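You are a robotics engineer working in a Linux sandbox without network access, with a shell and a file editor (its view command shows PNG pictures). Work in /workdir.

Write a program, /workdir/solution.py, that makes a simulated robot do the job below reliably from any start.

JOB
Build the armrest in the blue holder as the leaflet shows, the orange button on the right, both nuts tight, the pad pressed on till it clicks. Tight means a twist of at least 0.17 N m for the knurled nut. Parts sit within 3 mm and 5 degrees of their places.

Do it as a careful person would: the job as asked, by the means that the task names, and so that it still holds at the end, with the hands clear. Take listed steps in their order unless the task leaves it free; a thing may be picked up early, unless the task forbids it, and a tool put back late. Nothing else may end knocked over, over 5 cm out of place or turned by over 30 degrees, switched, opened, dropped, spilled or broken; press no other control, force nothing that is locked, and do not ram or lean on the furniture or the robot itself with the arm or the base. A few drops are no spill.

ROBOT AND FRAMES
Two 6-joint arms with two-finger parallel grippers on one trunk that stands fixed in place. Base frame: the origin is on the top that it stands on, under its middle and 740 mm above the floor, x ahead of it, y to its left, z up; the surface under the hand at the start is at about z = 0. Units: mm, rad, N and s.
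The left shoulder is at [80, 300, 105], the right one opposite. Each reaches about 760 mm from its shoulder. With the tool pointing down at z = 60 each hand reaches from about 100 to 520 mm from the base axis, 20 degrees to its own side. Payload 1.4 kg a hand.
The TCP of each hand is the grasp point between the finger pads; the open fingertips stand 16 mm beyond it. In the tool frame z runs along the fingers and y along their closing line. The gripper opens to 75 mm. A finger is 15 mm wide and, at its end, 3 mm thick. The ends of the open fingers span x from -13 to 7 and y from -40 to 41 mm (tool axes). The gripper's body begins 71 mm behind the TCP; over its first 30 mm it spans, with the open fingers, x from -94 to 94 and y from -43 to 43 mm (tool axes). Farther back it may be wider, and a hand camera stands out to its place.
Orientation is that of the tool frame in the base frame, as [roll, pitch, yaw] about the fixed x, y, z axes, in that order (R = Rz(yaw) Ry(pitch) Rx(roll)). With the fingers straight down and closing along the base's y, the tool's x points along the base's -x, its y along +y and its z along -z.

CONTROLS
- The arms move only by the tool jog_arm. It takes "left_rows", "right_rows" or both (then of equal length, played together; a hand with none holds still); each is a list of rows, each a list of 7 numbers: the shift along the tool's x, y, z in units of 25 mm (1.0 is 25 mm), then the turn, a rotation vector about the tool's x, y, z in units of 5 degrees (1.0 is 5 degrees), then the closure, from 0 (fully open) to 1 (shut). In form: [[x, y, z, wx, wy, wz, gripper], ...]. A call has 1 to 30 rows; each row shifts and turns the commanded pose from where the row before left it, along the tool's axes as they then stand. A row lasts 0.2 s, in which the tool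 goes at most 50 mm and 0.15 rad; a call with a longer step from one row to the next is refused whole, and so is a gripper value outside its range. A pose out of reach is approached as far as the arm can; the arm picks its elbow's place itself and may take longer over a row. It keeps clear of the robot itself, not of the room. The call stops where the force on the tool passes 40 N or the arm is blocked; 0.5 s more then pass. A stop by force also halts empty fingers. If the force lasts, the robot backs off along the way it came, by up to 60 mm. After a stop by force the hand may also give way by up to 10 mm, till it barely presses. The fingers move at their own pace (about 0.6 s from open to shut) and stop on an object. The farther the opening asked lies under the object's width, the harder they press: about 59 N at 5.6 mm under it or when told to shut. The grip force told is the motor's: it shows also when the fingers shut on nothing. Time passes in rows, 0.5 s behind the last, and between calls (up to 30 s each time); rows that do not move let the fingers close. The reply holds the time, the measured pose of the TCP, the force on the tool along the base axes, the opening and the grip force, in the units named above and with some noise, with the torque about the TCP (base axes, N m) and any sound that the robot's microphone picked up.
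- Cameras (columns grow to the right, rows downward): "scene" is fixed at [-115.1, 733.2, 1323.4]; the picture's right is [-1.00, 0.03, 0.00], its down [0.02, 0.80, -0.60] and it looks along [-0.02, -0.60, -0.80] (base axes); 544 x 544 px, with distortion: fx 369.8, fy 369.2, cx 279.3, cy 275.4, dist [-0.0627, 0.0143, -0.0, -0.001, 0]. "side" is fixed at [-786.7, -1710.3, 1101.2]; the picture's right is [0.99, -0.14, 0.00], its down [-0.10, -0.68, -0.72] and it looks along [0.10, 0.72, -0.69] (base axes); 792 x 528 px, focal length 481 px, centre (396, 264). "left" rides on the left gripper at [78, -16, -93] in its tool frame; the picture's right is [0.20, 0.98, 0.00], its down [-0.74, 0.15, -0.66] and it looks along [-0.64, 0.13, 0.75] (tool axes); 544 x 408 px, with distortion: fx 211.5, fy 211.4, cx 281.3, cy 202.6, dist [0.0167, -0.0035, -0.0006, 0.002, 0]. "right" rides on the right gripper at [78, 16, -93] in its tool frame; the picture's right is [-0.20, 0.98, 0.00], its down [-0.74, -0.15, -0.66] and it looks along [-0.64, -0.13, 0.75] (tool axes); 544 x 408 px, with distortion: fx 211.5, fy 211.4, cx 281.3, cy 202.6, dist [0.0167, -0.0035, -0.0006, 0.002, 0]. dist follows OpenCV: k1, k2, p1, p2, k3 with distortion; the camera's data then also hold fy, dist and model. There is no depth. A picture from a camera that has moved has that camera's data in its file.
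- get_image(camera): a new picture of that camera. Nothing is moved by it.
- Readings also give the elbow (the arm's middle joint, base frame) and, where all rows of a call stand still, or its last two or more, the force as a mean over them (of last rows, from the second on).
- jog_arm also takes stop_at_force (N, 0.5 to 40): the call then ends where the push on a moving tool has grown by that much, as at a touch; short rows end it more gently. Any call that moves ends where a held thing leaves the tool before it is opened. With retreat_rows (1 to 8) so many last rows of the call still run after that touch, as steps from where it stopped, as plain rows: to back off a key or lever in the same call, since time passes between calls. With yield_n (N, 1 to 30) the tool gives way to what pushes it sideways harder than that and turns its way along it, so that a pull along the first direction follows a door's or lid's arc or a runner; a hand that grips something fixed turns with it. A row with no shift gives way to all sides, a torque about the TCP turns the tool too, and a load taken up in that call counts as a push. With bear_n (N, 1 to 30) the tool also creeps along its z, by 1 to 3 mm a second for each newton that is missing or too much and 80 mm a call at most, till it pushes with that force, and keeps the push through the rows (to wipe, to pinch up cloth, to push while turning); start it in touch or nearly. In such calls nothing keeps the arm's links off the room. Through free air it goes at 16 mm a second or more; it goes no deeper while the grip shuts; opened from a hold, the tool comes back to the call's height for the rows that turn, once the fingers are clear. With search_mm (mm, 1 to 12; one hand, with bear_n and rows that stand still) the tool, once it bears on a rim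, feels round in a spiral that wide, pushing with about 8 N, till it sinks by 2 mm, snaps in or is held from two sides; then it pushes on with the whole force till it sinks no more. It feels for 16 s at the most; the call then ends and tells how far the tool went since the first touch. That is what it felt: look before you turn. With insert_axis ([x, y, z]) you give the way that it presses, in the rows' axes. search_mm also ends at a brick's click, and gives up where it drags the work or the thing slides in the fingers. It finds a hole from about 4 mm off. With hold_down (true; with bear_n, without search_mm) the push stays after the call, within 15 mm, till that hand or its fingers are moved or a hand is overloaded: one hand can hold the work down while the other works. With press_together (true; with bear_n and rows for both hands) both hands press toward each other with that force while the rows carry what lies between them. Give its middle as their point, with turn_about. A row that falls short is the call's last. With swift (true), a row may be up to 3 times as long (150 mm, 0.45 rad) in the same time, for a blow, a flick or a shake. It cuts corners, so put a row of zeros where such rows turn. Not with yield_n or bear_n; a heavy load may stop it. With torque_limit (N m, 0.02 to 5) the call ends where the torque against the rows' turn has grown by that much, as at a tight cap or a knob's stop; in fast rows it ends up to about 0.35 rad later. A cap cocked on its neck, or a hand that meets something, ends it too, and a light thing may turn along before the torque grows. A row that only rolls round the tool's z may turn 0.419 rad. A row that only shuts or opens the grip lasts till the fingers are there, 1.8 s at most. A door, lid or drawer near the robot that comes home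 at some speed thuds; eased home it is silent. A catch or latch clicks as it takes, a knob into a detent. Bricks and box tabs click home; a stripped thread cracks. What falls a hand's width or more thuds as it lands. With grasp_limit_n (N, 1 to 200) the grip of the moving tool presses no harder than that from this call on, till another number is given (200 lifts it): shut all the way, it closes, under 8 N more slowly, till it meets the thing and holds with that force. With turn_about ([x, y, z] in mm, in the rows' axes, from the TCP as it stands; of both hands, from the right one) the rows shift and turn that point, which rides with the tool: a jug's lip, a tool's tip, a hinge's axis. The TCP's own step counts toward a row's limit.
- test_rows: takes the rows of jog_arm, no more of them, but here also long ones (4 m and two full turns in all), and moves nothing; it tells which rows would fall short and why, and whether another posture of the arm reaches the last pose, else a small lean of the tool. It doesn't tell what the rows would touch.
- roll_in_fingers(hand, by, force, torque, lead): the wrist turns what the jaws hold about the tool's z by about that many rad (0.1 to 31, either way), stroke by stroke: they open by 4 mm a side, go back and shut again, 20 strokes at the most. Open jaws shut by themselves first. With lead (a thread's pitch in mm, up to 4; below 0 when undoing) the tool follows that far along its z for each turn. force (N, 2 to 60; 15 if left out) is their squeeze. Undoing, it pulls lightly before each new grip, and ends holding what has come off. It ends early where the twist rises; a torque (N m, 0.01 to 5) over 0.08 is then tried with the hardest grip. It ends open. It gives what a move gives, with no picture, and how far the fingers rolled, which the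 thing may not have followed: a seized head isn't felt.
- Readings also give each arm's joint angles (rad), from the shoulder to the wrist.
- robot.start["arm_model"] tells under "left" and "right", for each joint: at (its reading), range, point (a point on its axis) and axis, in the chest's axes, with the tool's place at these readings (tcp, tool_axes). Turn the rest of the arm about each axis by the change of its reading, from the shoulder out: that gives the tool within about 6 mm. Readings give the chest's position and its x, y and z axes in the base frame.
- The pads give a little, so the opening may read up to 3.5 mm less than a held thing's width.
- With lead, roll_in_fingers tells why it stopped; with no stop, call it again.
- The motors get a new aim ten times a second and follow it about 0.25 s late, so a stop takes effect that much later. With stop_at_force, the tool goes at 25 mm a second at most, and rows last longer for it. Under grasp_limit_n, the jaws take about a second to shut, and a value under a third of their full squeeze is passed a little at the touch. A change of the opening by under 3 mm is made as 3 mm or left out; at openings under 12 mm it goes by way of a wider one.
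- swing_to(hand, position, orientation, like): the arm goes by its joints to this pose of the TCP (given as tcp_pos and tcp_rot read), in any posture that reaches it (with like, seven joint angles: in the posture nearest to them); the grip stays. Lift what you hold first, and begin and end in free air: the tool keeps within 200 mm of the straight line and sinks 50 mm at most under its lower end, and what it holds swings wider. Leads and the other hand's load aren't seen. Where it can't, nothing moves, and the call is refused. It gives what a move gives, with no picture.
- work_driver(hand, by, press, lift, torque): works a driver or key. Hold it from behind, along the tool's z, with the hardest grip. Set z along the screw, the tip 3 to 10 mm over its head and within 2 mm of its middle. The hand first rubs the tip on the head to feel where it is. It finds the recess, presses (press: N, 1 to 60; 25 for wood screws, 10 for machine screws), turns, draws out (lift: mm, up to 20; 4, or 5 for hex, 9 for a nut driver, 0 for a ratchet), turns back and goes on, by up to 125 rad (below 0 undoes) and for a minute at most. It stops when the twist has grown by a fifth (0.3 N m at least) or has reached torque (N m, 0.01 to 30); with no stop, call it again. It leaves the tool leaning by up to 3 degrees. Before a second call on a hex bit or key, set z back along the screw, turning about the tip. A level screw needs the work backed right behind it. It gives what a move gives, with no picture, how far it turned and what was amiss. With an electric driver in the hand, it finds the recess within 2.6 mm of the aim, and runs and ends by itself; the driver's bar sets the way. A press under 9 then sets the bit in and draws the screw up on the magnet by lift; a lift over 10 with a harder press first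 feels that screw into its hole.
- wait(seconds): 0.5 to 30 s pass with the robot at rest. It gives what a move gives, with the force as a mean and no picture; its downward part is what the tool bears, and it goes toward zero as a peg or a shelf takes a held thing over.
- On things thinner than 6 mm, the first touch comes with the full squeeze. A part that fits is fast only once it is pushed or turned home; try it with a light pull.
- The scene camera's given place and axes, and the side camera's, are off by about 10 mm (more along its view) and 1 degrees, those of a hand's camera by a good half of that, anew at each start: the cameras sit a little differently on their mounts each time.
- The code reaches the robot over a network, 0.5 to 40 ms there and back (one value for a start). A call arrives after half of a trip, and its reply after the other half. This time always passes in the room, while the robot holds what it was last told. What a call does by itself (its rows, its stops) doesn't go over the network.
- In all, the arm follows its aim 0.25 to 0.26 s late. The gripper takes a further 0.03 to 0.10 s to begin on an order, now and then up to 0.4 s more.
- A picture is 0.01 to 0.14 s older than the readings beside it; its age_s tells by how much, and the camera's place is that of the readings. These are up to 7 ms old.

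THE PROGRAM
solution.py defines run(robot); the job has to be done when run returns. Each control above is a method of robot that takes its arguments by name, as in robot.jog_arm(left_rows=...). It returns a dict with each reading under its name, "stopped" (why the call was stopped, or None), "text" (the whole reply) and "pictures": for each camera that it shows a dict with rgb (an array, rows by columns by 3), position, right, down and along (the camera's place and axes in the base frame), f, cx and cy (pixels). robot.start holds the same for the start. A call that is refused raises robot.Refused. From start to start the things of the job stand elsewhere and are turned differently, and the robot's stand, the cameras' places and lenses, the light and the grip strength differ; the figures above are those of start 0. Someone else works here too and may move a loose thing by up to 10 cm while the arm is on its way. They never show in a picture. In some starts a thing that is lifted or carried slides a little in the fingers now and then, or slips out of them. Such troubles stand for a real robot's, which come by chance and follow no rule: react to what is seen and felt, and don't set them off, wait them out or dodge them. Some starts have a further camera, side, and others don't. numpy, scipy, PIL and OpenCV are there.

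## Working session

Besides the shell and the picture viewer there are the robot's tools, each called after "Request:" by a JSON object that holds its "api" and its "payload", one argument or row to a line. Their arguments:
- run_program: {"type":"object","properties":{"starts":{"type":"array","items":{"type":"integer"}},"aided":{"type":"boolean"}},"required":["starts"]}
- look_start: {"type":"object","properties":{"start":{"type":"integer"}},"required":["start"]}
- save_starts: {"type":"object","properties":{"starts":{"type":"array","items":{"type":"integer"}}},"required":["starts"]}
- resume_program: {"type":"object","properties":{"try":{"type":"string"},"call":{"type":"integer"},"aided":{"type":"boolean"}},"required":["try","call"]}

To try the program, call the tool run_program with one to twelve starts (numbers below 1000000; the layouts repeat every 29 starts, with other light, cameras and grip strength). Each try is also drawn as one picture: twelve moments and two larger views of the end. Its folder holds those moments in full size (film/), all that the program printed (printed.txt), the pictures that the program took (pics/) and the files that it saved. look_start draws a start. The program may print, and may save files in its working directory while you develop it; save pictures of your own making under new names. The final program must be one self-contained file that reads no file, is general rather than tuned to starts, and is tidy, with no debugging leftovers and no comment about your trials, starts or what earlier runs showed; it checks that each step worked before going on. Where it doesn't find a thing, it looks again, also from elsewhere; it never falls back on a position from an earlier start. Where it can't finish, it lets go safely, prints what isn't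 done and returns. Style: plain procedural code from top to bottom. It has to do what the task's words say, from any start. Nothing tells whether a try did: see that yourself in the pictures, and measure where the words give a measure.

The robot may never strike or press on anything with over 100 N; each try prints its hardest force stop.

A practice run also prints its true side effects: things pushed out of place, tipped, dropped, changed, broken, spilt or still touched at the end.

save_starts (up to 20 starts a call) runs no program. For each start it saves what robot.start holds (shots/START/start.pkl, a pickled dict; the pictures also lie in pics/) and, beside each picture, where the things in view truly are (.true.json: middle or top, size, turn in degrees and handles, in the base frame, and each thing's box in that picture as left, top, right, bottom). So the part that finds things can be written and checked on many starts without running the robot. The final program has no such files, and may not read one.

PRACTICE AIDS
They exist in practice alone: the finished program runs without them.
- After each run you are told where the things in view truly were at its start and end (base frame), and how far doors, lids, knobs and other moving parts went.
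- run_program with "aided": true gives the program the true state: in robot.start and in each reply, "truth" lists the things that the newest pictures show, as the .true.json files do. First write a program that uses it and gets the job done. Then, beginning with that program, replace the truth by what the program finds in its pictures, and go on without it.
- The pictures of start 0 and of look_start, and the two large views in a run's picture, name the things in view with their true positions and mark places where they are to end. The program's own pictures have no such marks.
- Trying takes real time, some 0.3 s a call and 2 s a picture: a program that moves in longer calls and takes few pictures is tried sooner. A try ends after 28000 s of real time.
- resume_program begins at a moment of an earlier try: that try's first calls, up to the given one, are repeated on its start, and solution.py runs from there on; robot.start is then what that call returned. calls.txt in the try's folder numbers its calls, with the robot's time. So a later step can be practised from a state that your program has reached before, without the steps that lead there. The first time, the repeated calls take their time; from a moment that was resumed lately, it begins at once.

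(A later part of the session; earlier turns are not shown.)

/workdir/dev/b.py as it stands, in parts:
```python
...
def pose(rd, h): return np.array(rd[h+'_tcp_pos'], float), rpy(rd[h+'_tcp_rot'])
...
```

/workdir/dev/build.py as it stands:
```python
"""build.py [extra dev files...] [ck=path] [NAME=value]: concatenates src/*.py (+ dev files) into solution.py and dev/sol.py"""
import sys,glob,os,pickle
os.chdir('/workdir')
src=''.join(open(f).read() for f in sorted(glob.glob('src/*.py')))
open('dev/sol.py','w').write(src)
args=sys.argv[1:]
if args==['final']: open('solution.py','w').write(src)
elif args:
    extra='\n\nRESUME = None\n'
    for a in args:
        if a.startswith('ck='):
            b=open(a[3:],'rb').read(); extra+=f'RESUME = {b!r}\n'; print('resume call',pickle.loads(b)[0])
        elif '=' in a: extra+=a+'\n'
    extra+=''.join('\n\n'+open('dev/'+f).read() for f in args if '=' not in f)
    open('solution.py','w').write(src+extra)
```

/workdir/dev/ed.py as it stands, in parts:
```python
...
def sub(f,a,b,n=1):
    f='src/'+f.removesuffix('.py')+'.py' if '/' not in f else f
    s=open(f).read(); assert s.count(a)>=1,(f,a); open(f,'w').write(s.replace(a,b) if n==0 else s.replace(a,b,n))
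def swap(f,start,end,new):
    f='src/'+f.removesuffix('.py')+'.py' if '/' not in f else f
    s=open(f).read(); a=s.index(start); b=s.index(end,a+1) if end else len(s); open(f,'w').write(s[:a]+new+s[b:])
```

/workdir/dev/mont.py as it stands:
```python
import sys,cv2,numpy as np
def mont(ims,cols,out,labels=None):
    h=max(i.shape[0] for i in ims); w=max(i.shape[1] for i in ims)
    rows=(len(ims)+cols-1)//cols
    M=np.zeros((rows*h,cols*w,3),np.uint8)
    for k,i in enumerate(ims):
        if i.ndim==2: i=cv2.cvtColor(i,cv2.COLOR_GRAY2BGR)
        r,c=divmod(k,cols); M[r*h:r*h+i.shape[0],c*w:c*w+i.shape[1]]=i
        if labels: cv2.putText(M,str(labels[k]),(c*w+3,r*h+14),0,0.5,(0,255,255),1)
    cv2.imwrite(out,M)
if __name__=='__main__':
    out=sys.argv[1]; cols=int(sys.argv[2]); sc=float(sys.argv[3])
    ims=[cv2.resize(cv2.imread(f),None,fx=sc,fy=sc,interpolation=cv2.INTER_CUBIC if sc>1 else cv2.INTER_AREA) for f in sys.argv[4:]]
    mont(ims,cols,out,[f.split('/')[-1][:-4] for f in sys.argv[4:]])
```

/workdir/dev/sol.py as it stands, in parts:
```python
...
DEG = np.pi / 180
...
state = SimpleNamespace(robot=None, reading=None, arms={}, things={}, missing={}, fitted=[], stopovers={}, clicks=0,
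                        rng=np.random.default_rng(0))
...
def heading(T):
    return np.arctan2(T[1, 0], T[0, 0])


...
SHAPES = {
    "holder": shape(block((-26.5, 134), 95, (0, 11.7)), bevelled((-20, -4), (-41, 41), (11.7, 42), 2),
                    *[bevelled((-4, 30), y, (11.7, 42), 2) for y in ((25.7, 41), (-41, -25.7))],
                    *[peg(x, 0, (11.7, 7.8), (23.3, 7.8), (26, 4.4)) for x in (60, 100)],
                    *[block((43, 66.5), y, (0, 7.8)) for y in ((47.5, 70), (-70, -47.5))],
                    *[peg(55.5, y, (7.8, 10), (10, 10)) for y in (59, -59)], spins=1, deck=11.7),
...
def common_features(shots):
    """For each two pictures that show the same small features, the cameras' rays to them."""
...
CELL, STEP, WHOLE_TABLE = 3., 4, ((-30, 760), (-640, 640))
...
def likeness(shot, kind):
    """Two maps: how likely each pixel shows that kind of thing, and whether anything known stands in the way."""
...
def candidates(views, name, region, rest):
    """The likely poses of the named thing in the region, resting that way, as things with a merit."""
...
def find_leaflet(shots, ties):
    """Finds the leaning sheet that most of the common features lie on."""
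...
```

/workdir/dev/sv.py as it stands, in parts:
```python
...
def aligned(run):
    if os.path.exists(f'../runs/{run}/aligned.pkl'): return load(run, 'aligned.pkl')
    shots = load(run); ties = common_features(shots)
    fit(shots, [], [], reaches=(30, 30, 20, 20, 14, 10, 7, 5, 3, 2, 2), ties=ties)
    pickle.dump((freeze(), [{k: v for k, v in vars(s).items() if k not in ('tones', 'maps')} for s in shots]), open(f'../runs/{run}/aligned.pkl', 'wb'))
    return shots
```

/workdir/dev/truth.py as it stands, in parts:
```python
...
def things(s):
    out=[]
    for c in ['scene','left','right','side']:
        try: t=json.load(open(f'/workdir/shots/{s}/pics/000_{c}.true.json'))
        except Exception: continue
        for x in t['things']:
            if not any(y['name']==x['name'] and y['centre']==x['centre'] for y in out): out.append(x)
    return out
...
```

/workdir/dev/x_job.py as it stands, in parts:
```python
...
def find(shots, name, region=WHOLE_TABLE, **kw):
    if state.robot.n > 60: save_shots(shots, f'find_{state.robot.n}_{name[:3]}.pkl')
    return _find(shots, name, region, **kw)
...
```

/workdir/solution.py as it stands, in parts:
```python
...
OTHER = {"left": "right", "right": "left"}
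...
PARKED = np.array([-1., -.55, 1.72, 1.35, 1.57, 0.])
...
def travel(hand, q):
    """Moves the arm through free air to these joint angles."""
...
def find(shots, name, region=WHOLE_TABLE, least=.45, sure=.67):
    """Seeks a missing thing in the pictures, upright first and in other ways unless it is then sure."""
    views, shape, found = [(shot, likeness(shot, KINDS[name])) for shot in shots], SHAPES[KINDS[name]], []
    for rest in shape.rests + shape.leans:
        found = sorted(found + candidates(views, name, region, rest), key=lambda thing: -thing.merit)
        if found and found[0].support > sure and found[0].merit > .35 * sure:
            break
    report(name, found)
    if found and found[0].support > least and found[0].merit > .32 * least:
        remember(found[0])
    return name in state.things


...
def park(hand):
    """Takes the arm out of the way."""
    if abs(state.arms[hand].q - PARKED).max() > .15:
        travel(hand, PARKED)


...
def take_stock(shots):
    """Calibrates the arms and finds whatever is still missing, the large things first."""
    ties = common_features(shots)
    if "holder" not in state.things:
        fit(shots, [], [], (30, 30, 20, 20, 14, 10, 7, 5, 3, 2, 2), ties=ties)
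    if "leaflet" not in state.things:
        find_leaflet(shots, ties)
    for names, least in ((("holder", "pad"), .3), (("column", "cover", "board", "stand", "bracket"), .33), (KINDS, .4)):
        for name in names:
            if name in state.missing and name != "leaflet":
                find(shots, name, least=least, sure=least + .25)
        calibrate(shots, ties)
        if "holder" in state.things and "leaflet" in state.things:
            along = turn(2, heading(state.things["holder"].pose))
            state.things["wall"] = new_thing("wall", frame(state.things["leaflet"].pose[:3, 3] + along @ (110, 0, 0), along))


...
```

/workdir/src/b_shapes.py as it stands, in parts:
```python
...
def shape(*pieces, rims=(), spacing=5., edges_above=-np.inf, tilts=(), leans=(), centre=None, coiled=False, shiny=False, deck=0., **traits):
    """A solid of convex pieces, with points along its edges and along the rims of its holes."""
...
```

```bash
cd /workdir; cat src/h_steer.py src/g_plan.py src/c_parts.py; cat dev/ed.py dev/sv.py dev/spy.py; ls runs | tail -15
```

```text
# ---------------------------------------------------------------- fine moves

JOINT_SETS = np.array(list(itertools.product((0., 1.), repeat=6)))[1:]


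def glide(hand, by, about_point=None, step=9., **options):
    """Shifts and turns the tool by a nudge about a point, on a straight line."""
    arm = state.arms[hand]
    pivot = frame(arm.pose[:3, 3] if about_point is None else about_point)
    count = int(max(norm(by[:3]) / step, norm(by[3:]) / .09)) + 1
    poses = [nudged(pivot, by * (i + 1) / count) @ inverse(pivot) @ arm.pose for i in range(count)]
    q = solve_joints(hand, np.array(poses))
    if joint_margin(hand, q).min() < .02:
        raise Trouble(f"the {hand} arm cannot reach that far")
    return drive(hand, motor_angles(hand, q, arm.way), **options)


def trim(hand, by, point, tolerance, **options):
    """Makes a small nudge with those joints alone that get nearest to it, since each one lands a little off."""
    arm = state.arms[hand]
    J, wanted = jacobian(hand, arm.q, point) / tolerance[:, None], by / tolerance
    chosen = J * JOINT_SETS[:, None]
    across = chosen.transpose(0, 2, 1)
    moves = np.linalg.solve(across @ chosen + np.eye(6) * 150, (across @ wanted)[..., None])[..., 0]
    costs = ((wanted - moves @ J.T) ** 2).sum(1) + JOINT_SETS @ ((J * LANDING_SPREAD) ** 2).sum(0)
    move = moves[costs.argmin()]
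    slack = (np.sign(move) - arm.way) * abs(np.sign(move)) * arm.errors[SLACK]
    return drive(hand, np.linspace(arm.motors, arm.motors + move - slack, int(min(norm(by[:3]) / 3, 3)) + 2)[1:], **options)


def steer(hand, goal, tolerance, tries=4):
    """Brings the tool to a pose close by, to within the tolerance (mm, rad) as far as the readings tell."""
    arm = state.arms[hand]
    for _ in range(tries):
        error = gap(arm.pose, goal)
        if (abs(error) < tolerance).all():
            return
        if glide(hand, error) if norm(error[:3]) > 7 else trim(hand, error, arm.pose[:3, 3], tolerance):
            raise Trouble(f"the {hand} hand met something")


def set_fingers(hand, opening, **options):
    """Opens or shuts the fingers; returns the width between them."""
    arm = state.arms[hand]
    arm.closure = float(np.clip(1 - opening / FULL_OPENING, 0, 1))
    play(hand, still(hand, 1), **options)
    return arm.opening


def park(hand):
    """Takes the arm out of the way."""
    if abs(state.arms[hand].q - PARKED).max() > .15:
        travel(hand, PARKED)


# ---------------------------------------------------------------- choosing grips

BACK_OFF, RISKY = 42., 30.
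SWING_LOAD = 2.  # kg mm about the closing line that count as one unit of cost, since they make a part swing in the fingers


def opening_for(width):
    return min(width + 18, FULL_OPENING)


def backed(T, by=BACK_OFF):
    """The tool drawn back along its fingers."""
    return shifted(T, -by * T[..., :3, 2])


def spun(shape, pose):
    """All poses in which the shape looks the same, along a new last batch axis."""
    return pose[..., None, :, :] @ frame(R=turn(2, np.arange(shape.spins) * 2 * np.pi / shape.spins))


def ease(room, radii):
    """The room round spheres as a share of what they should have: little for a fingertip, more for the bulk."""
    return (room / np.minimum(1 + .6 * radii, 12)).min(-1)


def grips(shape):
    """The ways to grip a shape that stay clear of it, as a table of hand, width, dislike and tool pose in the shape's frame."""
    found, closing = [], (turn(2, -np.pi / 2), np.eye(3), turn(0, np.pi / 2))
    for hand, place in itertools.product(HANDS, shape.sites):
        flips = (0, np.pi) if shape.spins == 1 or place.axis == 2 else (0,)
        leans = np.arange(72 // (shape.spins if place.axis == 2 else 1)) * 5 * DEG
        R = np.concatenate([closing[place.axis] @ turn(2, flip) @ turn(1, leans) for flip in flips])
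        holds, balls = frame(place.point - R @ (-1, 0, place.bite), R), hand_balls(hand, opening_for(place.width))
        centres = carry(np.array([holds, backed(holds, BACK_OFF / 2), backed(holds)]), balls[:, :3])
        clear = ease(depth(shape.pieces, centres) - balls[:, 3], balls[:, 3]).min(0)
        found += [(hand, place.width, place.dislike + 1 / min(room, 1), hold) for room, hold in zip(clear, holds) if room > .5]
    return np.array(found, [("hand", "U5"), ("width", float), ("dislike", float), ("hold", float, (4, 4))])


def along_path(tools, path):
    """The tool poses drawn back and raised by each pair of distances on the path, along a new first axis."""
    return np.array([shifted(backed(tools, back), UP * rise) for back, rise in path])


def awkwardness(hand, tools, path, opening, things, mass=0.):
    """A cost for the path at each tool pose: over RISKY if it is barely within reach or clear, infinite if it is not.

    Poses in which the mass makes the arm sag far, and those like the ones at which the hand has been stopped, cost more.
    """
    flat = tools.reshape(-1, 4, 4)
    cost = np.full(len(flat), np.inf)
    able = np.flatnonzero(carry(flat, np.array([(86., 0, -104), (-80, 0, -72)]))[..., 2].min(1) > 18)
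    able = able[joint_margin(hand, solve_joints(hand, flat[able])) > 0]
    for batch in np.array_split(able, len(able) // 300 + 1):
        q = solve_joints(hand, along_path(flat[batch], path))
        margin = joint_margin(hand, q).min(0)
        batch, q, margin = batch[margin > .03], q[:, margin > .03], margin[margin > .03]
        centres, radii = arm_balls(hand, q, opening)
        room = ease(room_to(things, centres, radii), radii).min(0)
        clear = room > .2
        room = np.minimum(room[clear], robot_room(hand, q[:, clear], centres[:, clear], radii, PARKED).min(0) / 20)
        risk = RISKY * (room < .45) + RISKY * (margin[clear] < .06)
        sag = mass / 9.81e-3 * (load_torque(hand, q[0, clear], np.array([0, 0, 0, 1.])) ** 2 / STIFFNESS).sum(-1)
        cost[batch[clear]] = np.where(room > .2, 1 / room.clip(.1, 1.5) + .15 / margin[clear].clip(None, .35) + risk + (sag / 40) ** 4, np.inf)
    marks = np.array([(0., 0, 0), (0, 0, -80), (0, 60, 0)])
    for stop in state.arms[hand].stops:
        cost[able] += 6 * np.exp(-(norm(carry(flat[able], marks) - carry(stop, marks)).max(-1) / 80) ** 2)
    return cost.reshape(tools.shape[:-2])


def hold_costs(shape, choices, poses, things, rise=40.):
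    """The cost of each grip for a shape at these poses and their likes, if it comes from or goes up by rise."""
    path, likes = ((0, 0), (BACK_OFF / 2, 0), (BACK_OFF, 0), (0, rise / 2), (0, rise)), spun(shape, poses)
    levers = np.cross(choices["hold"][:, :3, 1], shape.centre - carry(choices["hold"], (0, 0, 5))[:, 0])
    costs = abs(likes[..., 2, :3] @ levers.T) * shape.mass / SWING_LOAD
    for hand, width in np.unique(choices[["hand", "width"]]):
        same = (choices["hand"] == hand) & (choices["width"] == width)
        costs[..., same] += awkwardness(hand, likes[..., None, :, :] @ choices["hold"][same], path, opening_for(width), things, shape.mass)
    return costs


def free_spots(thing, count, kinds):
    """Random poses for the thing on free parts of the table, in the ways to rest that have these numbers."""
    rests, kinds = np.array(thing.shape.rests), state.rng.choice(kinds, 24 * count)
    places = state.rng.uniform((130, -450, 0), (540, 450, 0), (len(kinds), 3))
    poses = frame(places, turn(2, state.rng.uniform(0, 2 * np.pi, len(kinds)))) @ rests[kinds]
    outlines = carry(poses, thing.shape.outline[::3])
    room = np.minimum(room_to(standing(thing) + FOOT_PLATES, outlines, 0., -np.inf),
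                      room_to([state.things["holder"]], outlines, 14., -np.inf))
    on_table = depth([state.table], outlines[..., :2]).max(-1) < -10
    return poses[on_table & (room.min(-1) > 25) & (norm(outlines[..., :2]).min(-1) > 100)][:count]


def stopovers(thing, choices, ends, things, count):
    """Free spots at which a grip that suits one end of the move (given by its costs there) suits the spot, too."""
    like_now = rest_like(thing.shape, thing.pose)
    spots, chosen = free_spots(thing, count * 6, [0, like_now, *range(len(thing.shape.rests) if like_now else 1)]), []
    for costs in ends:
        able = np.flatnonzero(costs < costs.min() + RISKY / 2)
        few = choices[state.rng.permutation(able)[:max(3, 24 // thing.shape.spins)]]
        chosen += list(np.argsort(hold_costs(thing.shape, few, spots, things).min((1, 2)))[:count // 2])
    return list(spots[np.unique(chosen)])


def plan_move(thing, goal, rise, later):
    """The first move of the easiest way to the goal, which may lead over places where the thing is gripped anew.

    If the things as they will stand later are given, the thing is only to be set aside until then.
    """
    shape, choices, now = thing.shape, grips(thing.shape), standing(thing)
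    always = now + [other for other in later if not any(other is present for present in now)]
    taking = hold_costs(shape, choices, thing.pose, now)
    poses, costs = [thing.pose, goal], [taking.min(0), hold_costs(shape, choices, goal, later or now, rise).min(0)]
    if not np.isfinite(np.min(costs, 1)).all():
        raise Trouble(f"no hand can take the {thing.name} to its seat")
    for count, enough in ((0, 8), (30, 14), (50, 24), (80, 45), (120, np.inf)):
        if count:
            spots = stopovers(thing, choices, costs[:2], always, count // (4 if shape.spins == ROUND else 1))
            spots += state.stopovers.pop(thing.name, [])
            for first in range(0, len(spots), 10):
                costs += list(hold_costs(shape, choices, np.array(spots[first:first + 10]), always).min(1))
            poses += spots
        table = np.array(costs)
        moves = np.array([(row + table + choices["dislike"]).min(1) for row in table])
        moves[1, 0] += np.inf if later else 0
        lengths, onward = dijkstra(moves, indices=1, return_predecessors=True)
        if lengths[0] < enough:
            break
    else:
        raise Trouble(f"no grip on the {thing.name} leads to its seat")
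    best = (table[0] + table[onward[0]] + choices["dislike"]).argmin()
    state.stopovers[thing.name] = [poses[onward[onward[0]]]] if onward[onward[0]] > 1 else []
    hand, width, _, hold = choices[best]
    return SimpleNamespace(hand=str(hand), width=width, hold=spun(shape, np.eye(4))[taking[:, best].argmin()] @ hold,
                           goal=poses[onward[0]] if onward[0] > 1 else None, cost=lengths[0])


# ---------------------------------------------------------------- the things on the table

def site(point, axis, width, bite, dislike=0.):
    """A place to grip: the fingers close along that axis, and the point lies bite mm beyond the TCP."""
    return SimpleNamespace(point=np.array(point, float), axis=axis, width=width, bite=bite, dislike=dislike)


STUD_X, BUTTON_X, HEAD_TOP, STUD_TOP = 75., 47., 101., 135.
ROUND = 24
SHAPES = {
    "holder": shape(block((-26.5, 134), 95, (0, 11.7)), bevelled((-20, -4), (-41, 41), (11.7, 42), 2),
                    *[bevelled((-4, 30), y, (11.7, 42), 2) for y in ((25.7, 41), (-41, -25.7))],
                    *[peg(x, 0, (11.7, 7.8), (23.3, 7.8), (26, 4.4)) for x in (60, 100)],
                    *[block((43, 66.5), y, (0, 7.8)) for y in ((47.5, 70), (-70, -47.5))],
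                    *[peg(55.5, y, (7.8, 10), (10, 10)) for y in (59, -59)], spins=1, deck=11.7),
    "bracket": shape(block((3, 120), 50, (0, 6)), block(6, 50, (0, 48)),
                     np.vstack([block(6, 40, (48, 163)), oblong(2.5, 36.5, 165)]),
                     rims=[(circle(x, 0, 6, 9.5), UP) for x in (60, 100)], spins=1, mass=.55, shiny=True, centre=(28, 0, 44), tilts=[(0, 90), (0, -90), (1, -90)],
                     sites=[site((0, 0, z), 0, 6, 2) for z in (75, 110, 145)] + [site((0, 0, z), 1, 40, 6) for z in (75, 110, 145)]
                     + [site((x, 0, 3), 2, 6, 2) for x in (40, 80)] + [site((0, 0, 30), 1, 50, 6), site((35, 0, 4), 1, 50, 12, 5)]),
    "sleeve": shape(rounded(54, 24, 40, 2), spacing=4, spins=2, mass=.04, tilts=[(0, 90), (1, 90)],
                    rims=[(oblong(40.7, 6.6, z), side * UP) for z, side in ((40, 1), (0, -1))],
                    sites=[site((x, 0, 22), 1, 24, 5) for x in (-10, 0, 10)] + [site((0, 0, 22), 0, 54, 8, .3)]),
    "column": shape(tube(56.1, 26.1, 95, 1.8), block(176, 40, (95, HEAD_TOP)),
                    *[peg(x, 0, (HEAD_TOP, 13.8), (121, 13.8)) for x in (STUD_X, -STUD_X)],
                    *[peg(x, 0, (121, 5.5), (133.7, 5.5), (STUD_TOP, 4)) for x in (STUD_X, -STUD_X)],
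                    rims=[(circle(BUTTON_X, 0, z, 21.3), side * UP) for z, side in ((HEAD_TOP, 1), (95, -1))],
                    spins=1, mass=.15, centre=(0, 0, 65), tilts=[(0, 85.7), (0, -85.7)],
                    sites=[site((x, 0, 98), 1, 40, 3, .3) for x in (0, -25, 25, -55, 55)] + [site((0, 0, z), axis, width, bite)
                           for z in (45, 65) for axis, width, bite in ((1, 26, 4), (0, 56, 7))]),
    "button": shape(peg(0, 0, (0, 14), (2.8, 20), (22, 20)), peg(0, 0, (22, 28), (30, 28)),
                    peg(0, 0, (30, 6), (35.3, 6), (37.2, 3.8)), spacing=3, spins=ROUND, mass=.015,
                    tilts=[(0, 78.5), (0, 162)],
                    sites=[site((0, 0, 27), 1, 28, 11)]),
    "spring": shape(peg(0, 0, (0, 10.8), (11.5, 10.8)), spacing=1.5, spins=ROUND, mass=.002, coiled=True, tilts=[(0, 90)],
                    sites=[site((0, 0, 8.5), 1, 10.8, 12.5), site((0, 0, 5.75), 2, 11.5, 14, 4), site((0, 0, 5.75), 2, 11.5, 17, 8)]),
    "cover": shape(block(183, 47, (0, 26)), rims=[(circle(x, 0, 26, 7.6), UP) for x in (STUD_X, -STUD_X)],
                   spins=2, mass=.06, tilts=[(0, 90)], sites=[site((x, 0, 15), 1, 47, 6) for x in (0, -30, 30, -60, 60)]),
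    "nut": shape(peg(0, 0, (.1, 22.5), (10.9, 22.5)), spacing=3, spins=ROUND, mass=.02, tilts=[(0, 90)], leans=[(0, 36)],
                 rims=[(circle(0, 0, z, 6.5), side * UP) for z, side in ((11, 1), (0, -1))],
                 sites=[site((0, 0, 7.5), 1, 21.8, 11.5), site((0, 0, 9), 1, 21.8, 12.5, 4)]),
    "pad": shape(rounded(215, 58, 31, 4.7), spins=2, mass=.1, tilts=[(0, 90)], sites=[site((x, 0, 17), 1, 58, 6) for x in (0, -35, 35, -70, 70)]),
    "stand": shape(block(120, 70, (0, 11.7)), block(38.5, 5, (11.7, 31)), spins=2, deck=11.7),
    "board": shape(block(210, 50, (0, 8)), spins=2, deck=8.),
    "leaflet": shape(np.vstack([block((-96, 96), 420, (0, 4)), oblong((57, 61), 420, 258)]), spacing=10, spins=1),
    "wall": shape(block((0, 50), 3000, (0, 900)), spacing=500),
}
KINDS = {name: name.split()[-1] for name in ("leaflet", "holder", "pad", "column", "cover", "button", "sleeve", "board", "stand",
                                             "bracket", "first nut", "second nut", "spring")}

# Brightness, redness and yellowness against the table's, as logarithms, and how much each of them varies.
COLOURS = {
    "table": ((-.05, 0, 0), (.2, .017, .03)),
    "holder": ((-.52, -.29, -.44), (.35, .06, .08)),
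    "bracket": ((.16, -.095, -.175), (.45, .028, .048)),
    "sleeve": ((.1, -.072, -.108), (.4, .027, .045)),
    "column": ((-.97, -.085, -.175), (.3, .045, .075)),
    "button": ((-.35, .32, .47), (.45, .09, .17)),
    "spring": ((0, -.08, -.15), (.35, .03, .055)),
    "cover": ((-.05, -.124, -.245), (.28, .02, .035)),
    "nut": ((-.42, .1, .56), (.4, .05, .18)),
    "pad": ((-.84, -.11, -.22), (.28, .03, .045)),
    "stand": ((-.05, .052, .14), (.24, .02, .042)),
    "board": ((.1, .035, .106), (.2, .018, .042)),
}
import os; os.chdir('/workdir')
def sub(f,a,b,n=1):
    f='src/'+f.removesuffix('.py')+'.py' if '/' not in f else f
    s=open(f).read(); assert s.count(a)>=1,(f,a); open(f,'w').write(s.replace(a,b) if n==0 else s.replace(a,b,n))
def swap(f,start,end,new):
    f='src/'+f.removesuffix('.py')+'.py' if '/' not in f else f
    s=open(f).read(); a=s.index(start); b=s.index(end,a+1) if end else len(s); open(f,'w').write(s[:a]+new+s[b:])
import sys, glob, os
exec(open('sol.py').read()); exec(open('lib.py').read()); exec(open('spy.py').read())
from mont import mont
def load(run, name='shots.pkl'):
    blob, shots = pickle.load(open(f'../runs/{run}/{name}', 'rb')); thaw(blob)
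    state.missing = {n: state.missing.get(n) for n in KINDS if n not in state.things}
    shots = [SimpleNamespace(**s) for s in shots]
    for s in shots: s.tones = tones_of(s.rgb); s.maps = {}; place_shot(s)
    return shots
if __name__ == '__main__':
    shots = load(sys.argv[1])
    mont([s.rgb[:300, :, ::-1][::-1, ::-1] for s in shots[int(sys.argv[2])::2]][:12], 3, '../view/a.png', list(range(int(sys.argv[2]), 26, 2)))
def aligned(run):
    if os.path.exists(f'../runs/{run}/aligned.pkl'): return load(run, 'aligned.pkl')
    shots = load(run); ties = common_features(shots)
    fit(shots, [], [], reaches=(30, 30, 20, 20, 14, 10, 7, 5, 3, 2, 2), ties=ties)
    pickle.dump((freeze(), [{k: v for k, v in vars(s).items() if k not in ('tones', 'maps')} for s in shots]), open(f'../runs/{run}/aligned.pkl', 'wb'))
    return shots
import base64, zlib, traceback
class Spy:
    """counts and logs the calls"""
    def __init__(s, robot, n=0): s.r, s.n, s.start, s.Refused = robot, n, robot.start, robot.Refused
    def __getattr__(s, name):
        def call(**kw):
            try: r = getattr(s.r, name)(**kw)
            except s.r.Refused as e:
                print('REFUSED', name, e); raise
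            s.n += 1
            if name != 'get_image':
                if r.get('stopped'): print('   STOP', s.n, r['stopped'])
                if 'out of reach' in r['text']: print('   SHORT', s.n, r['text'][r['text'].find('out of reach'):].split('\n')[0])
                for l in r['text'].split('\n'):
                    if 'leant' in l: print('   SOUND', s.n, l)
                i = r['text'].find('heard:')
                if i >= 0: print('   SOUND', s.n, r['text'][i:i + 100].split('\n')[0])
            LOG.append(dict(n=s.n, name=name, kw=kw, r={k: v for k, v in r.items() if k != 'pictures'}))
            return r
        return call
def freeze():
    things = {k: {**vars(t), 'shape': [n for n, s in SHAPES.items() if s is t.shape][0]} for k, t in state.things.items()}
    arms = {h: {**vars(a), 'load': a.load and a.load.name, 'stance': None} for h, a in state.arms.items()}
    extra = {k: v for k, v in vars(state).items() if k not in ('robot', 'things', 'arms', 'shots', 'reading')}
    return pickle.dumps((getattr(state.robot, 'n', 0), things, arms, extra))
def thaw(blob):
    n, things, arms, extra = pickle.loads(blob)
    state.things = {k: SimpleNamespace(**{**t, 'shape': SHAPES[t['shape']]}) for k, t in things.items()}
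    state.arms = {h: SimpleNamespace(**{'visited': [PARKED], 'stops': [], **a, 'load': a['load'] and state.things[a['load']]}) for h, a in arms.items()}
    vars(state).update(extra)
    return n
def checkpoint(name):
    open(f'ck_{name.replace(" ", "_")}.pkl', 'wb').write(freeze()); print('== checkpoint', name, 'call', state.robot.n, 't', state.reading['t'], 'cpu', round(time.process_time()))
_take, _fit = take, fit
def take(hand):
    s = _take(hand); s.n = getattr(state.robot, 'n', 0); return s
FITS = []
def fit(shots, things, spreads, *a, **kw):
    if a: kw["reaches"] = a[0]
    rec = None
    if len(shots) <= 2 and kw.get('drift') != (.01, .01):
        rec = dict(state=freeze(), shots=pickle.dumps([{k: v for k, v in vars(s).items() if k not in ('rgb', 'tones', 'colours', 'maps')} for s in shots]), things=[getattr(t, 'name', '') for t in things], spreads=spreads, kw={k: v for k, v in kw.items() if k != 'others'}, n=getattr(shots[-1], 'n', 0))
    out = _fit(shots, things, spreads, **kw)
    if rec: rec['after'] = [t.pose for t in things]; rec['drift'] = {h: s.drift for h, s in shots[-1].stances.items()}; FITS.append(rec)
    return out
LAGS = []
_learn = learn_lag
def learn_lag(hand, command, ways, moved):
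    a = state.arms[hand]; LAGS.append(dict(hand=hand, command=command, ways=ways, moved=moved, motors=a.motors, burden=a.burden, load=a.load and a.load.name, lag=a.lag, n=state.robot.n))
    _learn(hand, command, ways, moved)
def dump(): pickle.dump((LOG, FITS), open('log.pkl', 'wb')); pickle.dump(LAGS, open('lags.pkl', 'wb'))
041_start151
041_start152
042_start121
043_start148
043_start151
043_start153
043_start154
043_start155
043_start156
044_start157
044_start158
044_start159
044_start160
044_start161
044_start162
```

```bash
cd /workdir; for d in runs/04[34]_*; do echo $d; grep -a MISSING $d/log.txt | cut -c1-260; done; grep -a -n "no free way" -B6 -A3 runs/044_start161/log.txt | cut -c1-200 | head -60
```

```text
runs/043_start148
lea 0.69; hol 0.76; pad 0.89; col 0.77; cov 0.87; boa 0.71; sta 0.74; bra 0.74; but 0.76; sle 0.80; fir 0.85; sec 0.83; spr 0.64; MISSING []
runs/043_start151
lea 0.67; pad 0.90; col 0.76; cov 0.82; boa 0.78; sta 0.70; bra 0.73; hol 0.74; but 0.75; sle 0.79; fir 0.82; sec 0.78L t39; spr 0.61; MISSING []
runs/043_start153
lea 0.56; pad 0.89; col 0.76; cov 0.88; boa 0.78; sta 0.65; bra 0.83; hol 0.76; but 0.74; sle 0.76; fir 0.87; sec 0.84L t38; spr 0.74; MISSING []
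runs/043_start154
lea 0.58; hol 0.81; pad 0.93; col 0.87; cov 0.88; boa 0.86; sta 0.81; bra 0.84; but 0.80; sle 0.86; fir 0.87; sec 0.88; spr 0.53; MISSING []
runs/043_start155
lea 0.60; hol 0.80; pad 0.96; col 0.86; cov 0.88; boa 0.82; sta 0.83; bra 0.85; but 0.79; sle 0.84; fir 0.87; sec 0.87; spr 0.72; MISSING []
runs/043_start156
lea 0.60; hol 0.82; pad 0.93; col 0.88 t86; cov 0.88; boa 0.83; sta 0.79; bra 0.86; but 0.81; sle 0.87; fir 0.84L t38; sec 0.85L t40; spr 0.77; MISSING []
runs/044_start157
lea 0.57; pad 0.95; col 0.77 t86; cov 0.89; boa 0.83; sta 0.75; bra 0.80; hol 0.80; but 0.79; sle 0.85; fir 0.88; sec 0.88; spr 0.72; MISSING []
runs/044_start158
lea 0.62; hol 0.81; pad 0.92; col 0.90 t86; cov 0.85; boa 0.84; sta 0.76; bra 0.85; but 0.82; sle 0.83; fir 0.86L t35; sec 0.57 t90; spr 0.79; MISSING []
runs/044_start159
lea 0.68; pad 0.95; col 0.79; cov 0.85; boa 0.79; sta 0.77; bra 0.84; but 0.80; sle 0.86; fir 0.82; sec 0.58 t90; spr 0.74; MISSING ['holder']
lea 0.67; pad 0.95; col 0.79; cov 0.85; boa 0.77; sta 0.75; bra 0.85; but 0.81; sle 0.82; fir 0.83; sec 0.56 t90; spr 0.72; hol 0.78; MISSING []
runs/044_start160
lea 0.00; hol 0.43; pad 0.98; cov 0.88; boa 0.76; sta 0.77; bra 0.89; but 0.80; sle 0.86; fir 0.89; sec 0.84; spr 0.72; MISSING ['column']
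lea 0.00; hol 0.42; pad 0.97; cov 0.88; boa 0.78; sta 0.77; bra 0.86; but 0.78; sle 0.87; fir 0.87; sec 0.85; spr 0.72; MISSING ['column']
lea 0.00; hol 0.43; pad 0.98; cov 0.88; boa 0.78; sta 0.76; bra 0.87; but 0.79; sle 0.86; fir 0.86; sec 0.83; spr 0.73; MISSING ['column']
runs/044_start161
lea 0.45; hol 0.79; pad 0.94; col 0.85; cov 0.86; boa 0.81; sta 0.74; bra 0.80; but 0.81; sle 0.84; fir 0.86; sec 0.80L t40; spr 0.72; MISSING []
runs/044_start162
lea 0.58; hol 0.77; pad 0.93; col 0.81; cov 0.87; boa 0.81; sta 0.70; bra 0.83; but 0.74; sle 0.84; fir 0.86; sec 0.83; spr 0.76; MISSING []
66-  guide button [ -1.9  -1.5 -27.8  -0.3   0.3  -1.2] [[0.91, 0.7], [0.72, 0.57]] 240
67-  guide button [  0.4   0.  -27.4   0.   -0.2  -0.6] [[0.92, 0.76], [0.86, 0.81]] 243
68-  guide button [  0.    0.2 -14.   -0.4  -0.8  -0.6] [[0.88, 0.64], [0.82, 0.83]] 246
69-  guide button [-0.6  0.2 -4.2  0.1  0.  -0. ] [[0.9, 0.87], [0.8, 0.81]] 249
70-  seated button [ 0.46 -0.02 -0.26] [  0.9  229.39]
71-== checkpoint button call 254 t 465.4 cpu 160
72:Trying again: no free way for the right arm.
73:Trying again: no free way for the right arm.
74:Trying again: no free way for the right arm.
75:Trying again: no free way for the right arm.
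76-  spring     216  | [165  29   6] y27 t0 c0.65 s0.82 m0.53 | [165  29   5] y-47 t90 c0.63 s0.61 m0.33
77-  inspect spring left 3 [165.29  29.41   5.63] 0 False 0.82
78-move spring left 3.4 10.8 None [-0.64  0.   -0.77]
```

```bash
cd /workdir; cat > dev/e.py <<'E'
from ed import *
sub('c_parts','"holder": ((-.52, -.29, -.44), (.35, .06, .08))','"holder": ((-.35, -.3, -.45), (.35, .06, .08))')
E
cd dev; python e.py; python build.py; cat > t_hold.py <<'E'
from sv import *
import time
for run in sys.argv[1:]:
    shots = aligned(run)
    find_leaflet(shots, common_features(shots))
    out=[]
    for k in range(5):
        state.things.pop('holder', None)
        t=time.time()
        views=[(shot, likeness(shot,'holder')) for shot in shots]
        f=sorted(candidates(views,'holder',WHOLE_TABLE,SHAPES['holder'].rests[0]), key=lambda t:-t.merit)
        print(run, ' | '.join(f"{x.pose[:2,3].round()} y{heading(x.pose)/DEG:.0f} c{x.colour:.2f} s{x.support:.2f}" for x in f[:4]), round(time.time()-t))
    print('leaflet', heading(state.things['leaflet'].pose)/DEG if 'leaflet' in state.things else None)
E
export OPENBLAS_NUM_THREADS=1; (python t_hold.py 044_start159 043_start151 > /tmp/a.txt 2>&1 &) ; python t_hold.py 044_start157 043_start153; sleep 5; cat /tmp/a.txt
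```

```text
044_start157 [ 367. -135.] y92 c0.45 s0.25 | [363. -27.] y-89 c0.45 s0.21 4
044_start157 [277. -48.] y0 c0.42 s0.80 | [387. -47.] y-180 c0.42 s0.43 3
044_start157 [277. -48.] y0 c0.48 s0.80 | [387. -47.] y-180 c0.48 s0.43 | [438. -47.] y-179 c0.47 s0.29 | [302. -48.] y-179 c0.41 s0.25 10
044_start157 [277. -48.] y0 c0.46 s0.80 | [387. -47.] y-180 c0.46 s0.43 | [438. -47.] y-180 c0.34 s0.29 | [369. -47.] y-0 c0.34 s0.15 4
044_start157 [277. -48.] y0 c0.47 s0.80 | [387. -47.] y-180 c0.47 s0.43 3
leaflet -2.0367488722276934
043_start153 [357.  84.] y-89 c0.37 s0.22 | [360. -46.] y89 c0.37 s0.15 3
043_start153 [272.  -2.] y-0 c0.42 s0.76 | [382.  -2.] y180 c0.42 s0.43 3
043_start153 [272.  -2.] y-0 c0.45 s0.76 | [382.  -2.] y180 c0.45 s0.43 | [436.  -1.] y-179 c0.32 s0.25 | [333.  -1.] y-1 c0.32 s0.17 4
043_start153 [272.  -2.] y-0 c0.46 s0.76 | [382.  -2.] y180 c0.46 s0.42 3
043_start153 [272.  -2.] y-0 c0.54 s0.76 | [382.  -2.] y180 c0.54 s0.42 | [306.  -2.] y-0 c0.47 s0.26 | [433.  -2.] y180 c0.47 s0.25 5
leaflet -1.838310816021746
044_start159 [265.  92.] y-1 c0.46 s0.74 | [374.  90.] y179 c0.46 s0.39 5
044_start159 [350.   2.] y90 c0.43 s0.23 | [350.   3.] y90 c0.45 s0.21 | [350. 110.] y-87 c0.45 s0.18 | [351. 110.] y-91 c0.43 s0.19 6
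044_start159 [265.  92.] y-1 c0.43 s0.74 | [376.  90.] y179 c0.43 s0.40 | [290.  92.] y-1 c0.37 s0.28 | [428.  88.] y178 c0.37 s0.23 5
044_start159 [265.  92.] y-1 c0.44 s0.74 | [374.  90.] y179 c0.44 s0.39 4
044_start159 [265.  92.] y-1 c0.43 s0.75 | [375.  90.] y179 c0.43 s0.38 4
leaflet -2.3323454474339136
043_start151 [311. 179.] y90 c0.37 s0.22 | [357. 287.] y-88 c0.37 s0.21 3
043_start151 [274. 200.] y-0 c0.40 s0.73 | [383. 200.] y180 c0.40 s0.41 3
043_start151 [275. 200.] y-0 c0.45 s0.73 | [383. 200.] y180 c0.45 s0.41 3
043_start151 [275. 200.] y-0 c0.49 s0.73 | [383. 199.] y180 c0.49 s0.42 3
043_start151 [275. 200.] y-0 c0.44 s0.73 | [384. 200.] y180 c0.44 s0.41 3
leaflet -2.0665816440430738
```

```bash
cd /workdir; cat > dev/e.py <<'E'
from ed import *
sub('f_find','''    """Seeks a missing thing in the pictures, upright first and in other ways unless it is then sure."""''','''    """Seeks a missing thing in the pictures: upright, then in its other ways to rest, then upright again, until it is sure."""''')
sub('f_find','for rest in shape.rests + shape.leans:','for rest in shape.rests + shape.leans + shape.rests[:1] * (1 if shape.rests[1:] else 3):')
sub('h_z_look','(("holder", "pad"), .3)','(("holder", "pad"), .45)')
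sub('h_z_look','find(shots, name, least=least, sure=least + .25)','find(shots, name, least=least, sure=.62)')
swap('h_steer','def park(hand):',None,'''def park(hand):
    """Takes the arm out of the way; if it finds no way, the other arm makes room first."""
    if abs(state.arms[hand].q - PARKED).max() > .15:
        try:
            travel(hand, PARKED)
        except Trouble:
            if state.arms[OTHER[hand]].load:
                raise
            travel(OTHER[hand], PARKED)
            travel(hand, PARKED)
''')
E
cd dev; python e.py; cd ..; grep -n "rests" src/b_shapes.py; python dev/build.py lib.py spy.py x_job.py; python -c "import ast;ast.parse(open('solution.py').read())"
```

```text
80:    rests = [turn(axis, angle * DEG) for axis, angle in [(0, 0), *tilts, *leans]]
81:    rests = [frame(-np.r_[(R @ middle)[:2], (corners @ R[2]).min()], R) for R in rests]
82:    return SimpleNamespace(pieces=solids, rests=rests[:1 + len(tilts)], leans=rests[1 + len(tilts):], centre=middle if centre is None else np.array(centre, float),
```

Request:
{"api": "run_program", "payload": {
  "starts": [160,163,164,165,166,167,168,169]
}}

```text
start 160: the program ran to its end; ended at 1367 s after 749 calls; force stops 0; side effects: none; picture: runs/045_start160/film.png
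truly, at the start (base frame, mm): arm bracket middle [134.0, 65.0, 83.0], turned -44.0 degrees; guide sleeve middle [324.0, 217.0, 20.0], turned 139.0 degrees; arm column middle [468.0, 210.0, 68.0], turned -44.0 degrees; height button middle [234.0, -52.0, 27.0], turned 59.0 degrees; head cover middle [334.0, -147.0, 13.0], turned 81.0 degrees; knurled nut middle [175.0, -359.0, 6.0], turned -105.0 degrees; arm pad middle [439.0, -181.0, 16.0], turned -100.0 degrees; column stand middle [366.0, 350.0, 16.0], turned -90.0 degrees; leaflet middle [616.0, -248.0, 133.0], turned -94.0 degrees; fittings board middle [240.0, -152.0, 6.0], turned -96.0 degrees
truly, at the end (base frame, mm): arm bracket middle [335.0, 50.0, 95.0], turned -91.0 degrees; guide sleeve middle [276.0, 50.0, 80.0], turned 90.0 degrees; arm column middle [276.0, 51.0, 168.0], turned -91.0 degrees; height button middle [274.0, 4.0, 198.0], turned 135.0 degrees; head cover middle [276.0, 50.0, 211.0], turned 89.0 degrees; knurled nut middle [274.0, -24.0, 229.0], turned -53.0 degrees; arm pad middle [276.0, 50.0, 233.0], turned -91.0 degrees; column stand middle [366.0, 350.0, 16.0], turned -90.0 degrees; fittings board middle [240.0, -152.0, 6.0], turned -96.0 degrees
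SOUND 746 heard: snap / ALL DONE
done 9 calls 749 cpu 228 MB 482

start 163: the program ran to its end; ended at 1167 s after 297 calls; force stops 0; side effects: none; picture: runs/045_start163/film.png
truly, at the start (base frame, mm): arm bracket middle [155.0, 9.0, 83.0], turned 75.0 degrees; guide sleeve middle [224.0, 145.0, 20.0], turned 80.0 degrees; arm column middle [339.0, -64.0, 18.0], turned 171.0 degrees; height button middle [267.0, -291.0, 19.0], turned -102.0 degrees; button spring middle [395.0, -286.0, 6.0], turned 131.0 degrees; head cover middle [331.0, -413.0, 13.0], turned -90.0 degrees; arm pad middle [440.0, -477.0, 16.0], turned -97.0 degrees; fittings board middle [256.0, -430.0, 6.0], turned -90.0 degrees; column stand middle [362.0, 79.0, 16.0], turned -118.0 degrees; leaflet middle [607.0, -512.0, 133.0], turned -92.0 degrees
truly, at the end (base frame, mm): arm bracket middle [155.0, 9.0, 83.0], turned 75.0 degrees; guide sleeve middle [224.0, 145.0, 20.0], turned 80.0 degrees; arm column middle [339.0, -64.0, 18.0], turned 171.0 degrees; height button middle [267.0, -291.0, 19.0], turned -102.0 degrees; button spring middle [395.0, -286.0, 6.0], turned 131.0 degrees; head cover middle [331.0, -413.0, 13.0], turned -90.0 degrees; knurled nut middle [172.0, -405.0, 6.0], turned -48.0 degrees; arm pad middle [440.0, -477.0, 16.0], turned -97.0 degrees; fittings board middle [256.0, -430.0, 6.0], turned -90.0 degrees; column stand middle [362.0, 79.0, 16.0], turned -118.0 degrees; leaflet middle [607.0, -512.0, 133.0], turned -92.0 degrees
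n leads to its seat. / Trying again: no grip on the button leads to its seat. / Trying again: no grip on the button leads to its seat. / Trying again: no grip on the button leads to its seat. / Trying again: no grip on the button leads to its seat. / Trying again: no grip on the button leads to its seat. / Trying again: no grip on the button leads to its seat. / Trying again: no grip on the button leads to its seat. / Trying again: no grip on the button leads to its seat. / Trying again: no grip on the button leads to its seat. / Trying again: no grip on the button leads to its seat. / raise Trouble(f"the {step.name} could not be fitted") / <run_path>.Trouble: the bracket could not be fitted
done 0 calls 297 cpu 554 MB 478

start 164: the program ran to its end; ended at 1303 s after 666 calls; force stops 0; side effects: none; picture: runs/045_start164/film.png
truly, at the start (base frame, mm): arm bracket middle [315.0, 168.0, 83.0], turned -86.0 degrees; guide sleeve middle [243.0, 382.0, 20.0], turned 66.0 degrees; arm column middle [192.0, 146.0, 68.0], turned -79.0 degrees; height button middle [325.0, -128.0, 19.0], turned 50.0 degrees; head cover middle [332.0, -401.0, 13.0], turned -84.0 degrees; knurled nut middle [133.0, -42.0, 6.0], turned -9.0 degrees; knurled nut middle [111.0, -176.0, 6.0], turned -115.0 degrees; arm pad middle [440.0, -230.0, 16.0], turned 84.0 degrees; column stand middle [366.0, 300.0, 16.0], turned -90.0 degrees; fittings board middle [256.0, -230.0, 6.0], turned -90.0 degrees; leaflet middle [621.0, -313.0, 133.0], turned -89.0 degrees
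truly, at the end (base frame, mm): arm bracket middle [335.0, 0.0, 95.0], turned -91.0 degrees; guide sleeve middle [276.0, 0.0, 80.0], turned -90.0 degrees; arm column middle [276.0, 1.0, 168.0], turned -90.0 degrees; height button middle [276.0, -46.0, 198.0], turned 67.0 degrees; head cover middle [276.0, 1.0, 211.0], turned 90.0 degrees; arm pad middle [276.0, 1.0, 233.0], turned 90.0 degrees; column stand middle [366.0, 300.0, 16.0], turned -90.0 degrees; fittings board middle [256.0, -230.0, 6.0], turned -90.0 degrees
SOUND 663 heard: snap / ALL DONE
done 9 calls 666 cpu 224 MB 470

start 165: the program ran to its end; ended at 1440 s after 731 calls; force stops 0; side effects: none; picture: runs/045_start165/film.png
truly, at the start (base frame, mm): arm bracket middle [457.0, 163.0, 83.0], turned -155.0 degrees; guide sleeve middle [137.0, 8.0, 20.0], turned -164.0 degrees; arm column middle [203.0, 183.0, 68.0], turned -94.0 degrees; height button middle [282.0, -8.0, 19.0], turned 45.0 degrees; head cover middle [339.0, -161.0, 13.0], turned -87.0 degrees; knurled nut middle [115.0, -47.0, 6.0], turned -22.0 degrees; knurled nut middle [256.0, -181.0, 14.0], turned -1.0 degrees; arm pad middle [423.0, -161.0, 16.0], turned -94.0 degrees; column stand middle [366.0, 400.0, 16.0], turned -90.0 degrees; fittings board middle [264.0, -154.0, 6.0], turned -87.0 degrees; leaflet middle [589.0, -146.0, 133.0], turned -89.0 degrees
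truly, at the end (base frame, mm): arm bracket middle [334.0, 100.0, 95.0], turned -91.0 degrees; guide sleeve middle [276.0, 100.0, 80.0], turned -90.0 degrees; arm column middle [276.0, 100.0, 168.0], turned -91.0 degrees; height button middle [275.0, 53.0, 198.0], turned 23.0 degrees; head cover middle [276.0, 101.0, 211.0], turned -91.0 degrees; knurled nut middle [275.0, 25.0, 229.0], turned 21.0 degrees; knurled nut middle [277.0, 175.0, 229.0], turned 13.0 degrees; arm pad middle [276.0, 101.0, 233.0], turned -91.0 degrees; column stand middle [366.0, 400.0, 16.0], turned -90.0 degrees; fittings board middle [264.0, -154.0, 6.0], turned -87.0 degrees
spring is not between the fingers. / SHORT 678 out of reach, approached as far as the arm can: row 1 (row 1 / SOUND 728 heard: snap / ALL DONE
done 9 calls 731 cpu 255 MB 467

start 166: the program ran to its end; ended at 1472 s after 758 calls; force stops 0; side effects: none; picture: runs/045_start166/film.png
truly, at the start (base frame, mm): arm bracket middle [166.0, 55.0, 83.0], turned -144.0 degrees; guide sleeve middle [315.0, 187.0, 20.0], turned 147.0 degrees; arm column middle [554.0, 174.0, 68.0], turned -110.0 degrees; height button middle [311.0, -118.0, 19.0], turned -121.0 degrees; head cover middle [351.0, -256.0, 13.0], turned -91.0 degrees; knurled nut middle [235.0, -205.0, 10.0], turned 173.0 degrees; knurled nut middle [197.0, -342.0, 14.0], turned -18.0 degrees; arm pad middle [435.0, -216.0, 16.0], turned -89.0 degrees; column stand middle [488.0, 152.0, 16.0], turned -66.0 degrees; leaflet middle [601.0, -251.0, 133.0], turned -95.0 degrees; fittings board middle [208.0, -250.0, 6.0], turned -83.0 degrees
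truly, at the end (base frame, mm): arm bracket middle [335.0, 0.0, 95.0], turned -91.0 degrees; guide sleeve middle [276.0, 0.0, 80.0], turned 90.0 degrees; arm column middle [276.0, 0.0, 168.0], turned -91.0 degrees; height button middle [276.0, -46.0, 198.0], turned -117.0 degrees; head cover middle [276.0, 1.0, 211.0], turned -91.0 degrees; arm pad middle [276.0, 1.0, 233.0], turned -91.0 degrees; fittings board middle [208.0, -250.0, 6.0], turned -83.0 degrees
STOP 110 stopped in row 8 (left hand): the held thing left the tool; t / bracket has slipped out of the fingers. / SOUND 755 heard: snap / ALL DONE
done 9 calls 758 cpu 254 MB 456

start 167: the program ran to its end; ended at 1001 s after 493 calls; force stops 0; side effects: none; picture: runs/045_start167/film.png
truly, at the start (base frame, mm): arm bracket middle [476.0, 57.0, 83.0], turned 71.0 degrees; guide sleeve middle [276.0, 117.0, 20.0], turned -148.0 degrees; arm column middle [437.0, 303.0, 68.0], turned -98.0 degrees; height button middle [255.0, -138.0, 19.0], turned 89.0 degrees; head cover middle [150.0, -46.0, 13.0], turned 79.0 degrees; arm pad middle [430.0, -223.0, 16.0], turned -93.0 degrees; column stand middle [366.0, 300.0, 16.0], turned -90.0 degrees; fittings board middle [313.0, -281.0, 6.0], turned -93.0 degrees; leaflet middle [596.0, -283.0, 133.0], turned -91.0 degrees
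truly, at the end (base frame, mm): arm bracket middle [335.0, 0.0, 95.0], turned -90.0 degrees; guide sleeve middle [276.0, 0.0, 80.0], turned -90.0 degrees; arm column middle [276.0, 0.0, 168.0], turned -90.0 degrees; height button middle [276.0, -47.0, 198.0], turned 79.0 degrees; button spring middle [268.0, -49.0, 215.0], turned 137.0 degrees; head cover middle [150.0, -46.0, 13.0], turned 79.0 degrees; knurled nut middle [193.0, -391.0, 6.0], turned 143.0 degrees; arm pad middle [430.0, -223.0, 16.0], turned -93.0 degrees; fittings board middle [312.0, -279.0, 6.0], turned -92.0 degrees; column stand middle [366.0, 300.0, 16.0], turned -90.0 degrees
raise Trouble(f"the {name} is nowhere to be seen") / <run_path>.Trouble: the spring is nowhere to be seen
done 4 calls 493 cpu 261 MB 477

start 168: the program ran to its end; ended at 1605 s after 804 calls; force stops 0; side effects: none; picture: runs/045_start168/film.png
truly, at the start (base frame, mm): arm bracket middle [142.0, 56.0, 83.0], turned 151.0 degrees; guide sleeve middle [565.0, 95.0, 20.0], turned 36.0 degrees; arm column middle [343.0, -20.0, 80.0], turned 50.0 degrees; height button middle [188.0, -218.0, 19.0], turned 40.0 degrees; button spring middle [366.0, 120.0, 6.0], turned -51.0 degrees; head cover middle [344.0, -260.0, 13.0], turned -95.0 degrees; knurled nut middle [92.0, -142.0, 6.0], turned 151.0 degrees; knurled nut middle [164.0, -268.0, 6.0], turned 75.0 degrees; arm pad middle [441.0, -250.0, 16.0], turned -98.0 degrees; column stand middle [366.0, 300.0, 16.0], turned -90.0 degrees; fittings board middle [256.0, -230.0, 6.0], turned -90.0 degrees; leaflet middle [612.0, -302.0, 133.0], turned -89.0 degrees
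truly, at the end (base frame, mm): arm bracket middle [335.0, 0.0, 95.0], turned -91.0 degrees; guide sleeve middle [276.0, 0.0, 80.0], turned -91.0 degrees; arm column middle [276.0, 1.0, 168.0], turned -91.0 degrees; height button middle [275.0, -46.0, 198.0], turned 44.0 degrees; head cover middle [277.0, 0.0, 211.0], turned -91.0 degrees; arm pad middle [277.0, 0.0, 233.0], turned -92.0 degrees; fittings board middle [256.0, -230.0, 6.0], turned -90.0 degrees; column stand middle [366.0, 300.0, 16.0], turned -90.0 degrees
button is not where it was. / button is not where it was. / SOUND 801 heard: snap / ALL DONE
done 9 calls 804 cpu 291 MB 459

start 169: the program ran to its end; ended at 1857 s after 1113 calls; force stops 0; side effects: none; picture: runs/045_start169/film.png
truly, at the start (base frame, mm): arm bracket middle [223.0, -28.0, 83.0], turned 125.0 degrees; guide sleeve middle [34.0, -144.0, 20.0], turned -25.0 degrees; arm column middle [171.0, 126.0, 68.0], turned 37.0 degrees; height button middle [350.0, -258.0, 13.0], turned -51.0 degrees; button spring middle [366.0, -192.0, 6.0], turned 49.0 degrees; head cover middle [337.0, 79.0, 13.0], turned 172.0 degrees; knurled nut middle [433.0, -217.0, 6.0], turned -4.0 degrees; knurled nut middle [543.0, -387.0, 6.0], turned -97.0 degrees; arm pad middle [539.0, -214.0, 16.0], turned -49.0 degrees; fittings board middle [345.0, -350.0, 6.0], turned -55.0 degrees; leaflet middle [698.0, -138.0, 133.0], turned -43.0 degrees; column stand middle [48.0, 123.0, 16.0], turned -57.0 degrees
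truly, at the end (base frame, mm): arm bracket middle [308.0, -117.0, 95.0], turned -46.0 degrees; guide sleeve middle [266.0, -157.0, 80.0], turned -45.0 degrees; arm column middle [266.0, -157.0, 168.0], turned -47.0 degrees; height button middle [298.0, -191.0, 198.0], turned -74.0 degrees; head cover middle [266.0, -158.0, 211.0], turned 134.0 degrees; knurled nut middle [317.0, -212.0, 229.0], turned -77.0 degrees; arm pad middle [266.0, -158.0, 233.0], turned -47.0 degrees; fittings board middle [345.0, -350.0, 6.0], turned -55.0 degrees; column stand middle [48.0, 123.0, 16.0], turned -57.0 degrees
STOP 169 stopped in row 7 (right hand): the held thing left the tool;  / right arm was stopped on its way. / sleeve has slipped out of the fingers. / column does not go onto the bracket. / column does not go onto the bracket. / STOP 1095 stopped in row 5 (left hand): the arm was blocked (hand on s / SOUND 1110 heard: snap / ALL DONE
done 9 calls 1113 cpu 300 MB 509
```

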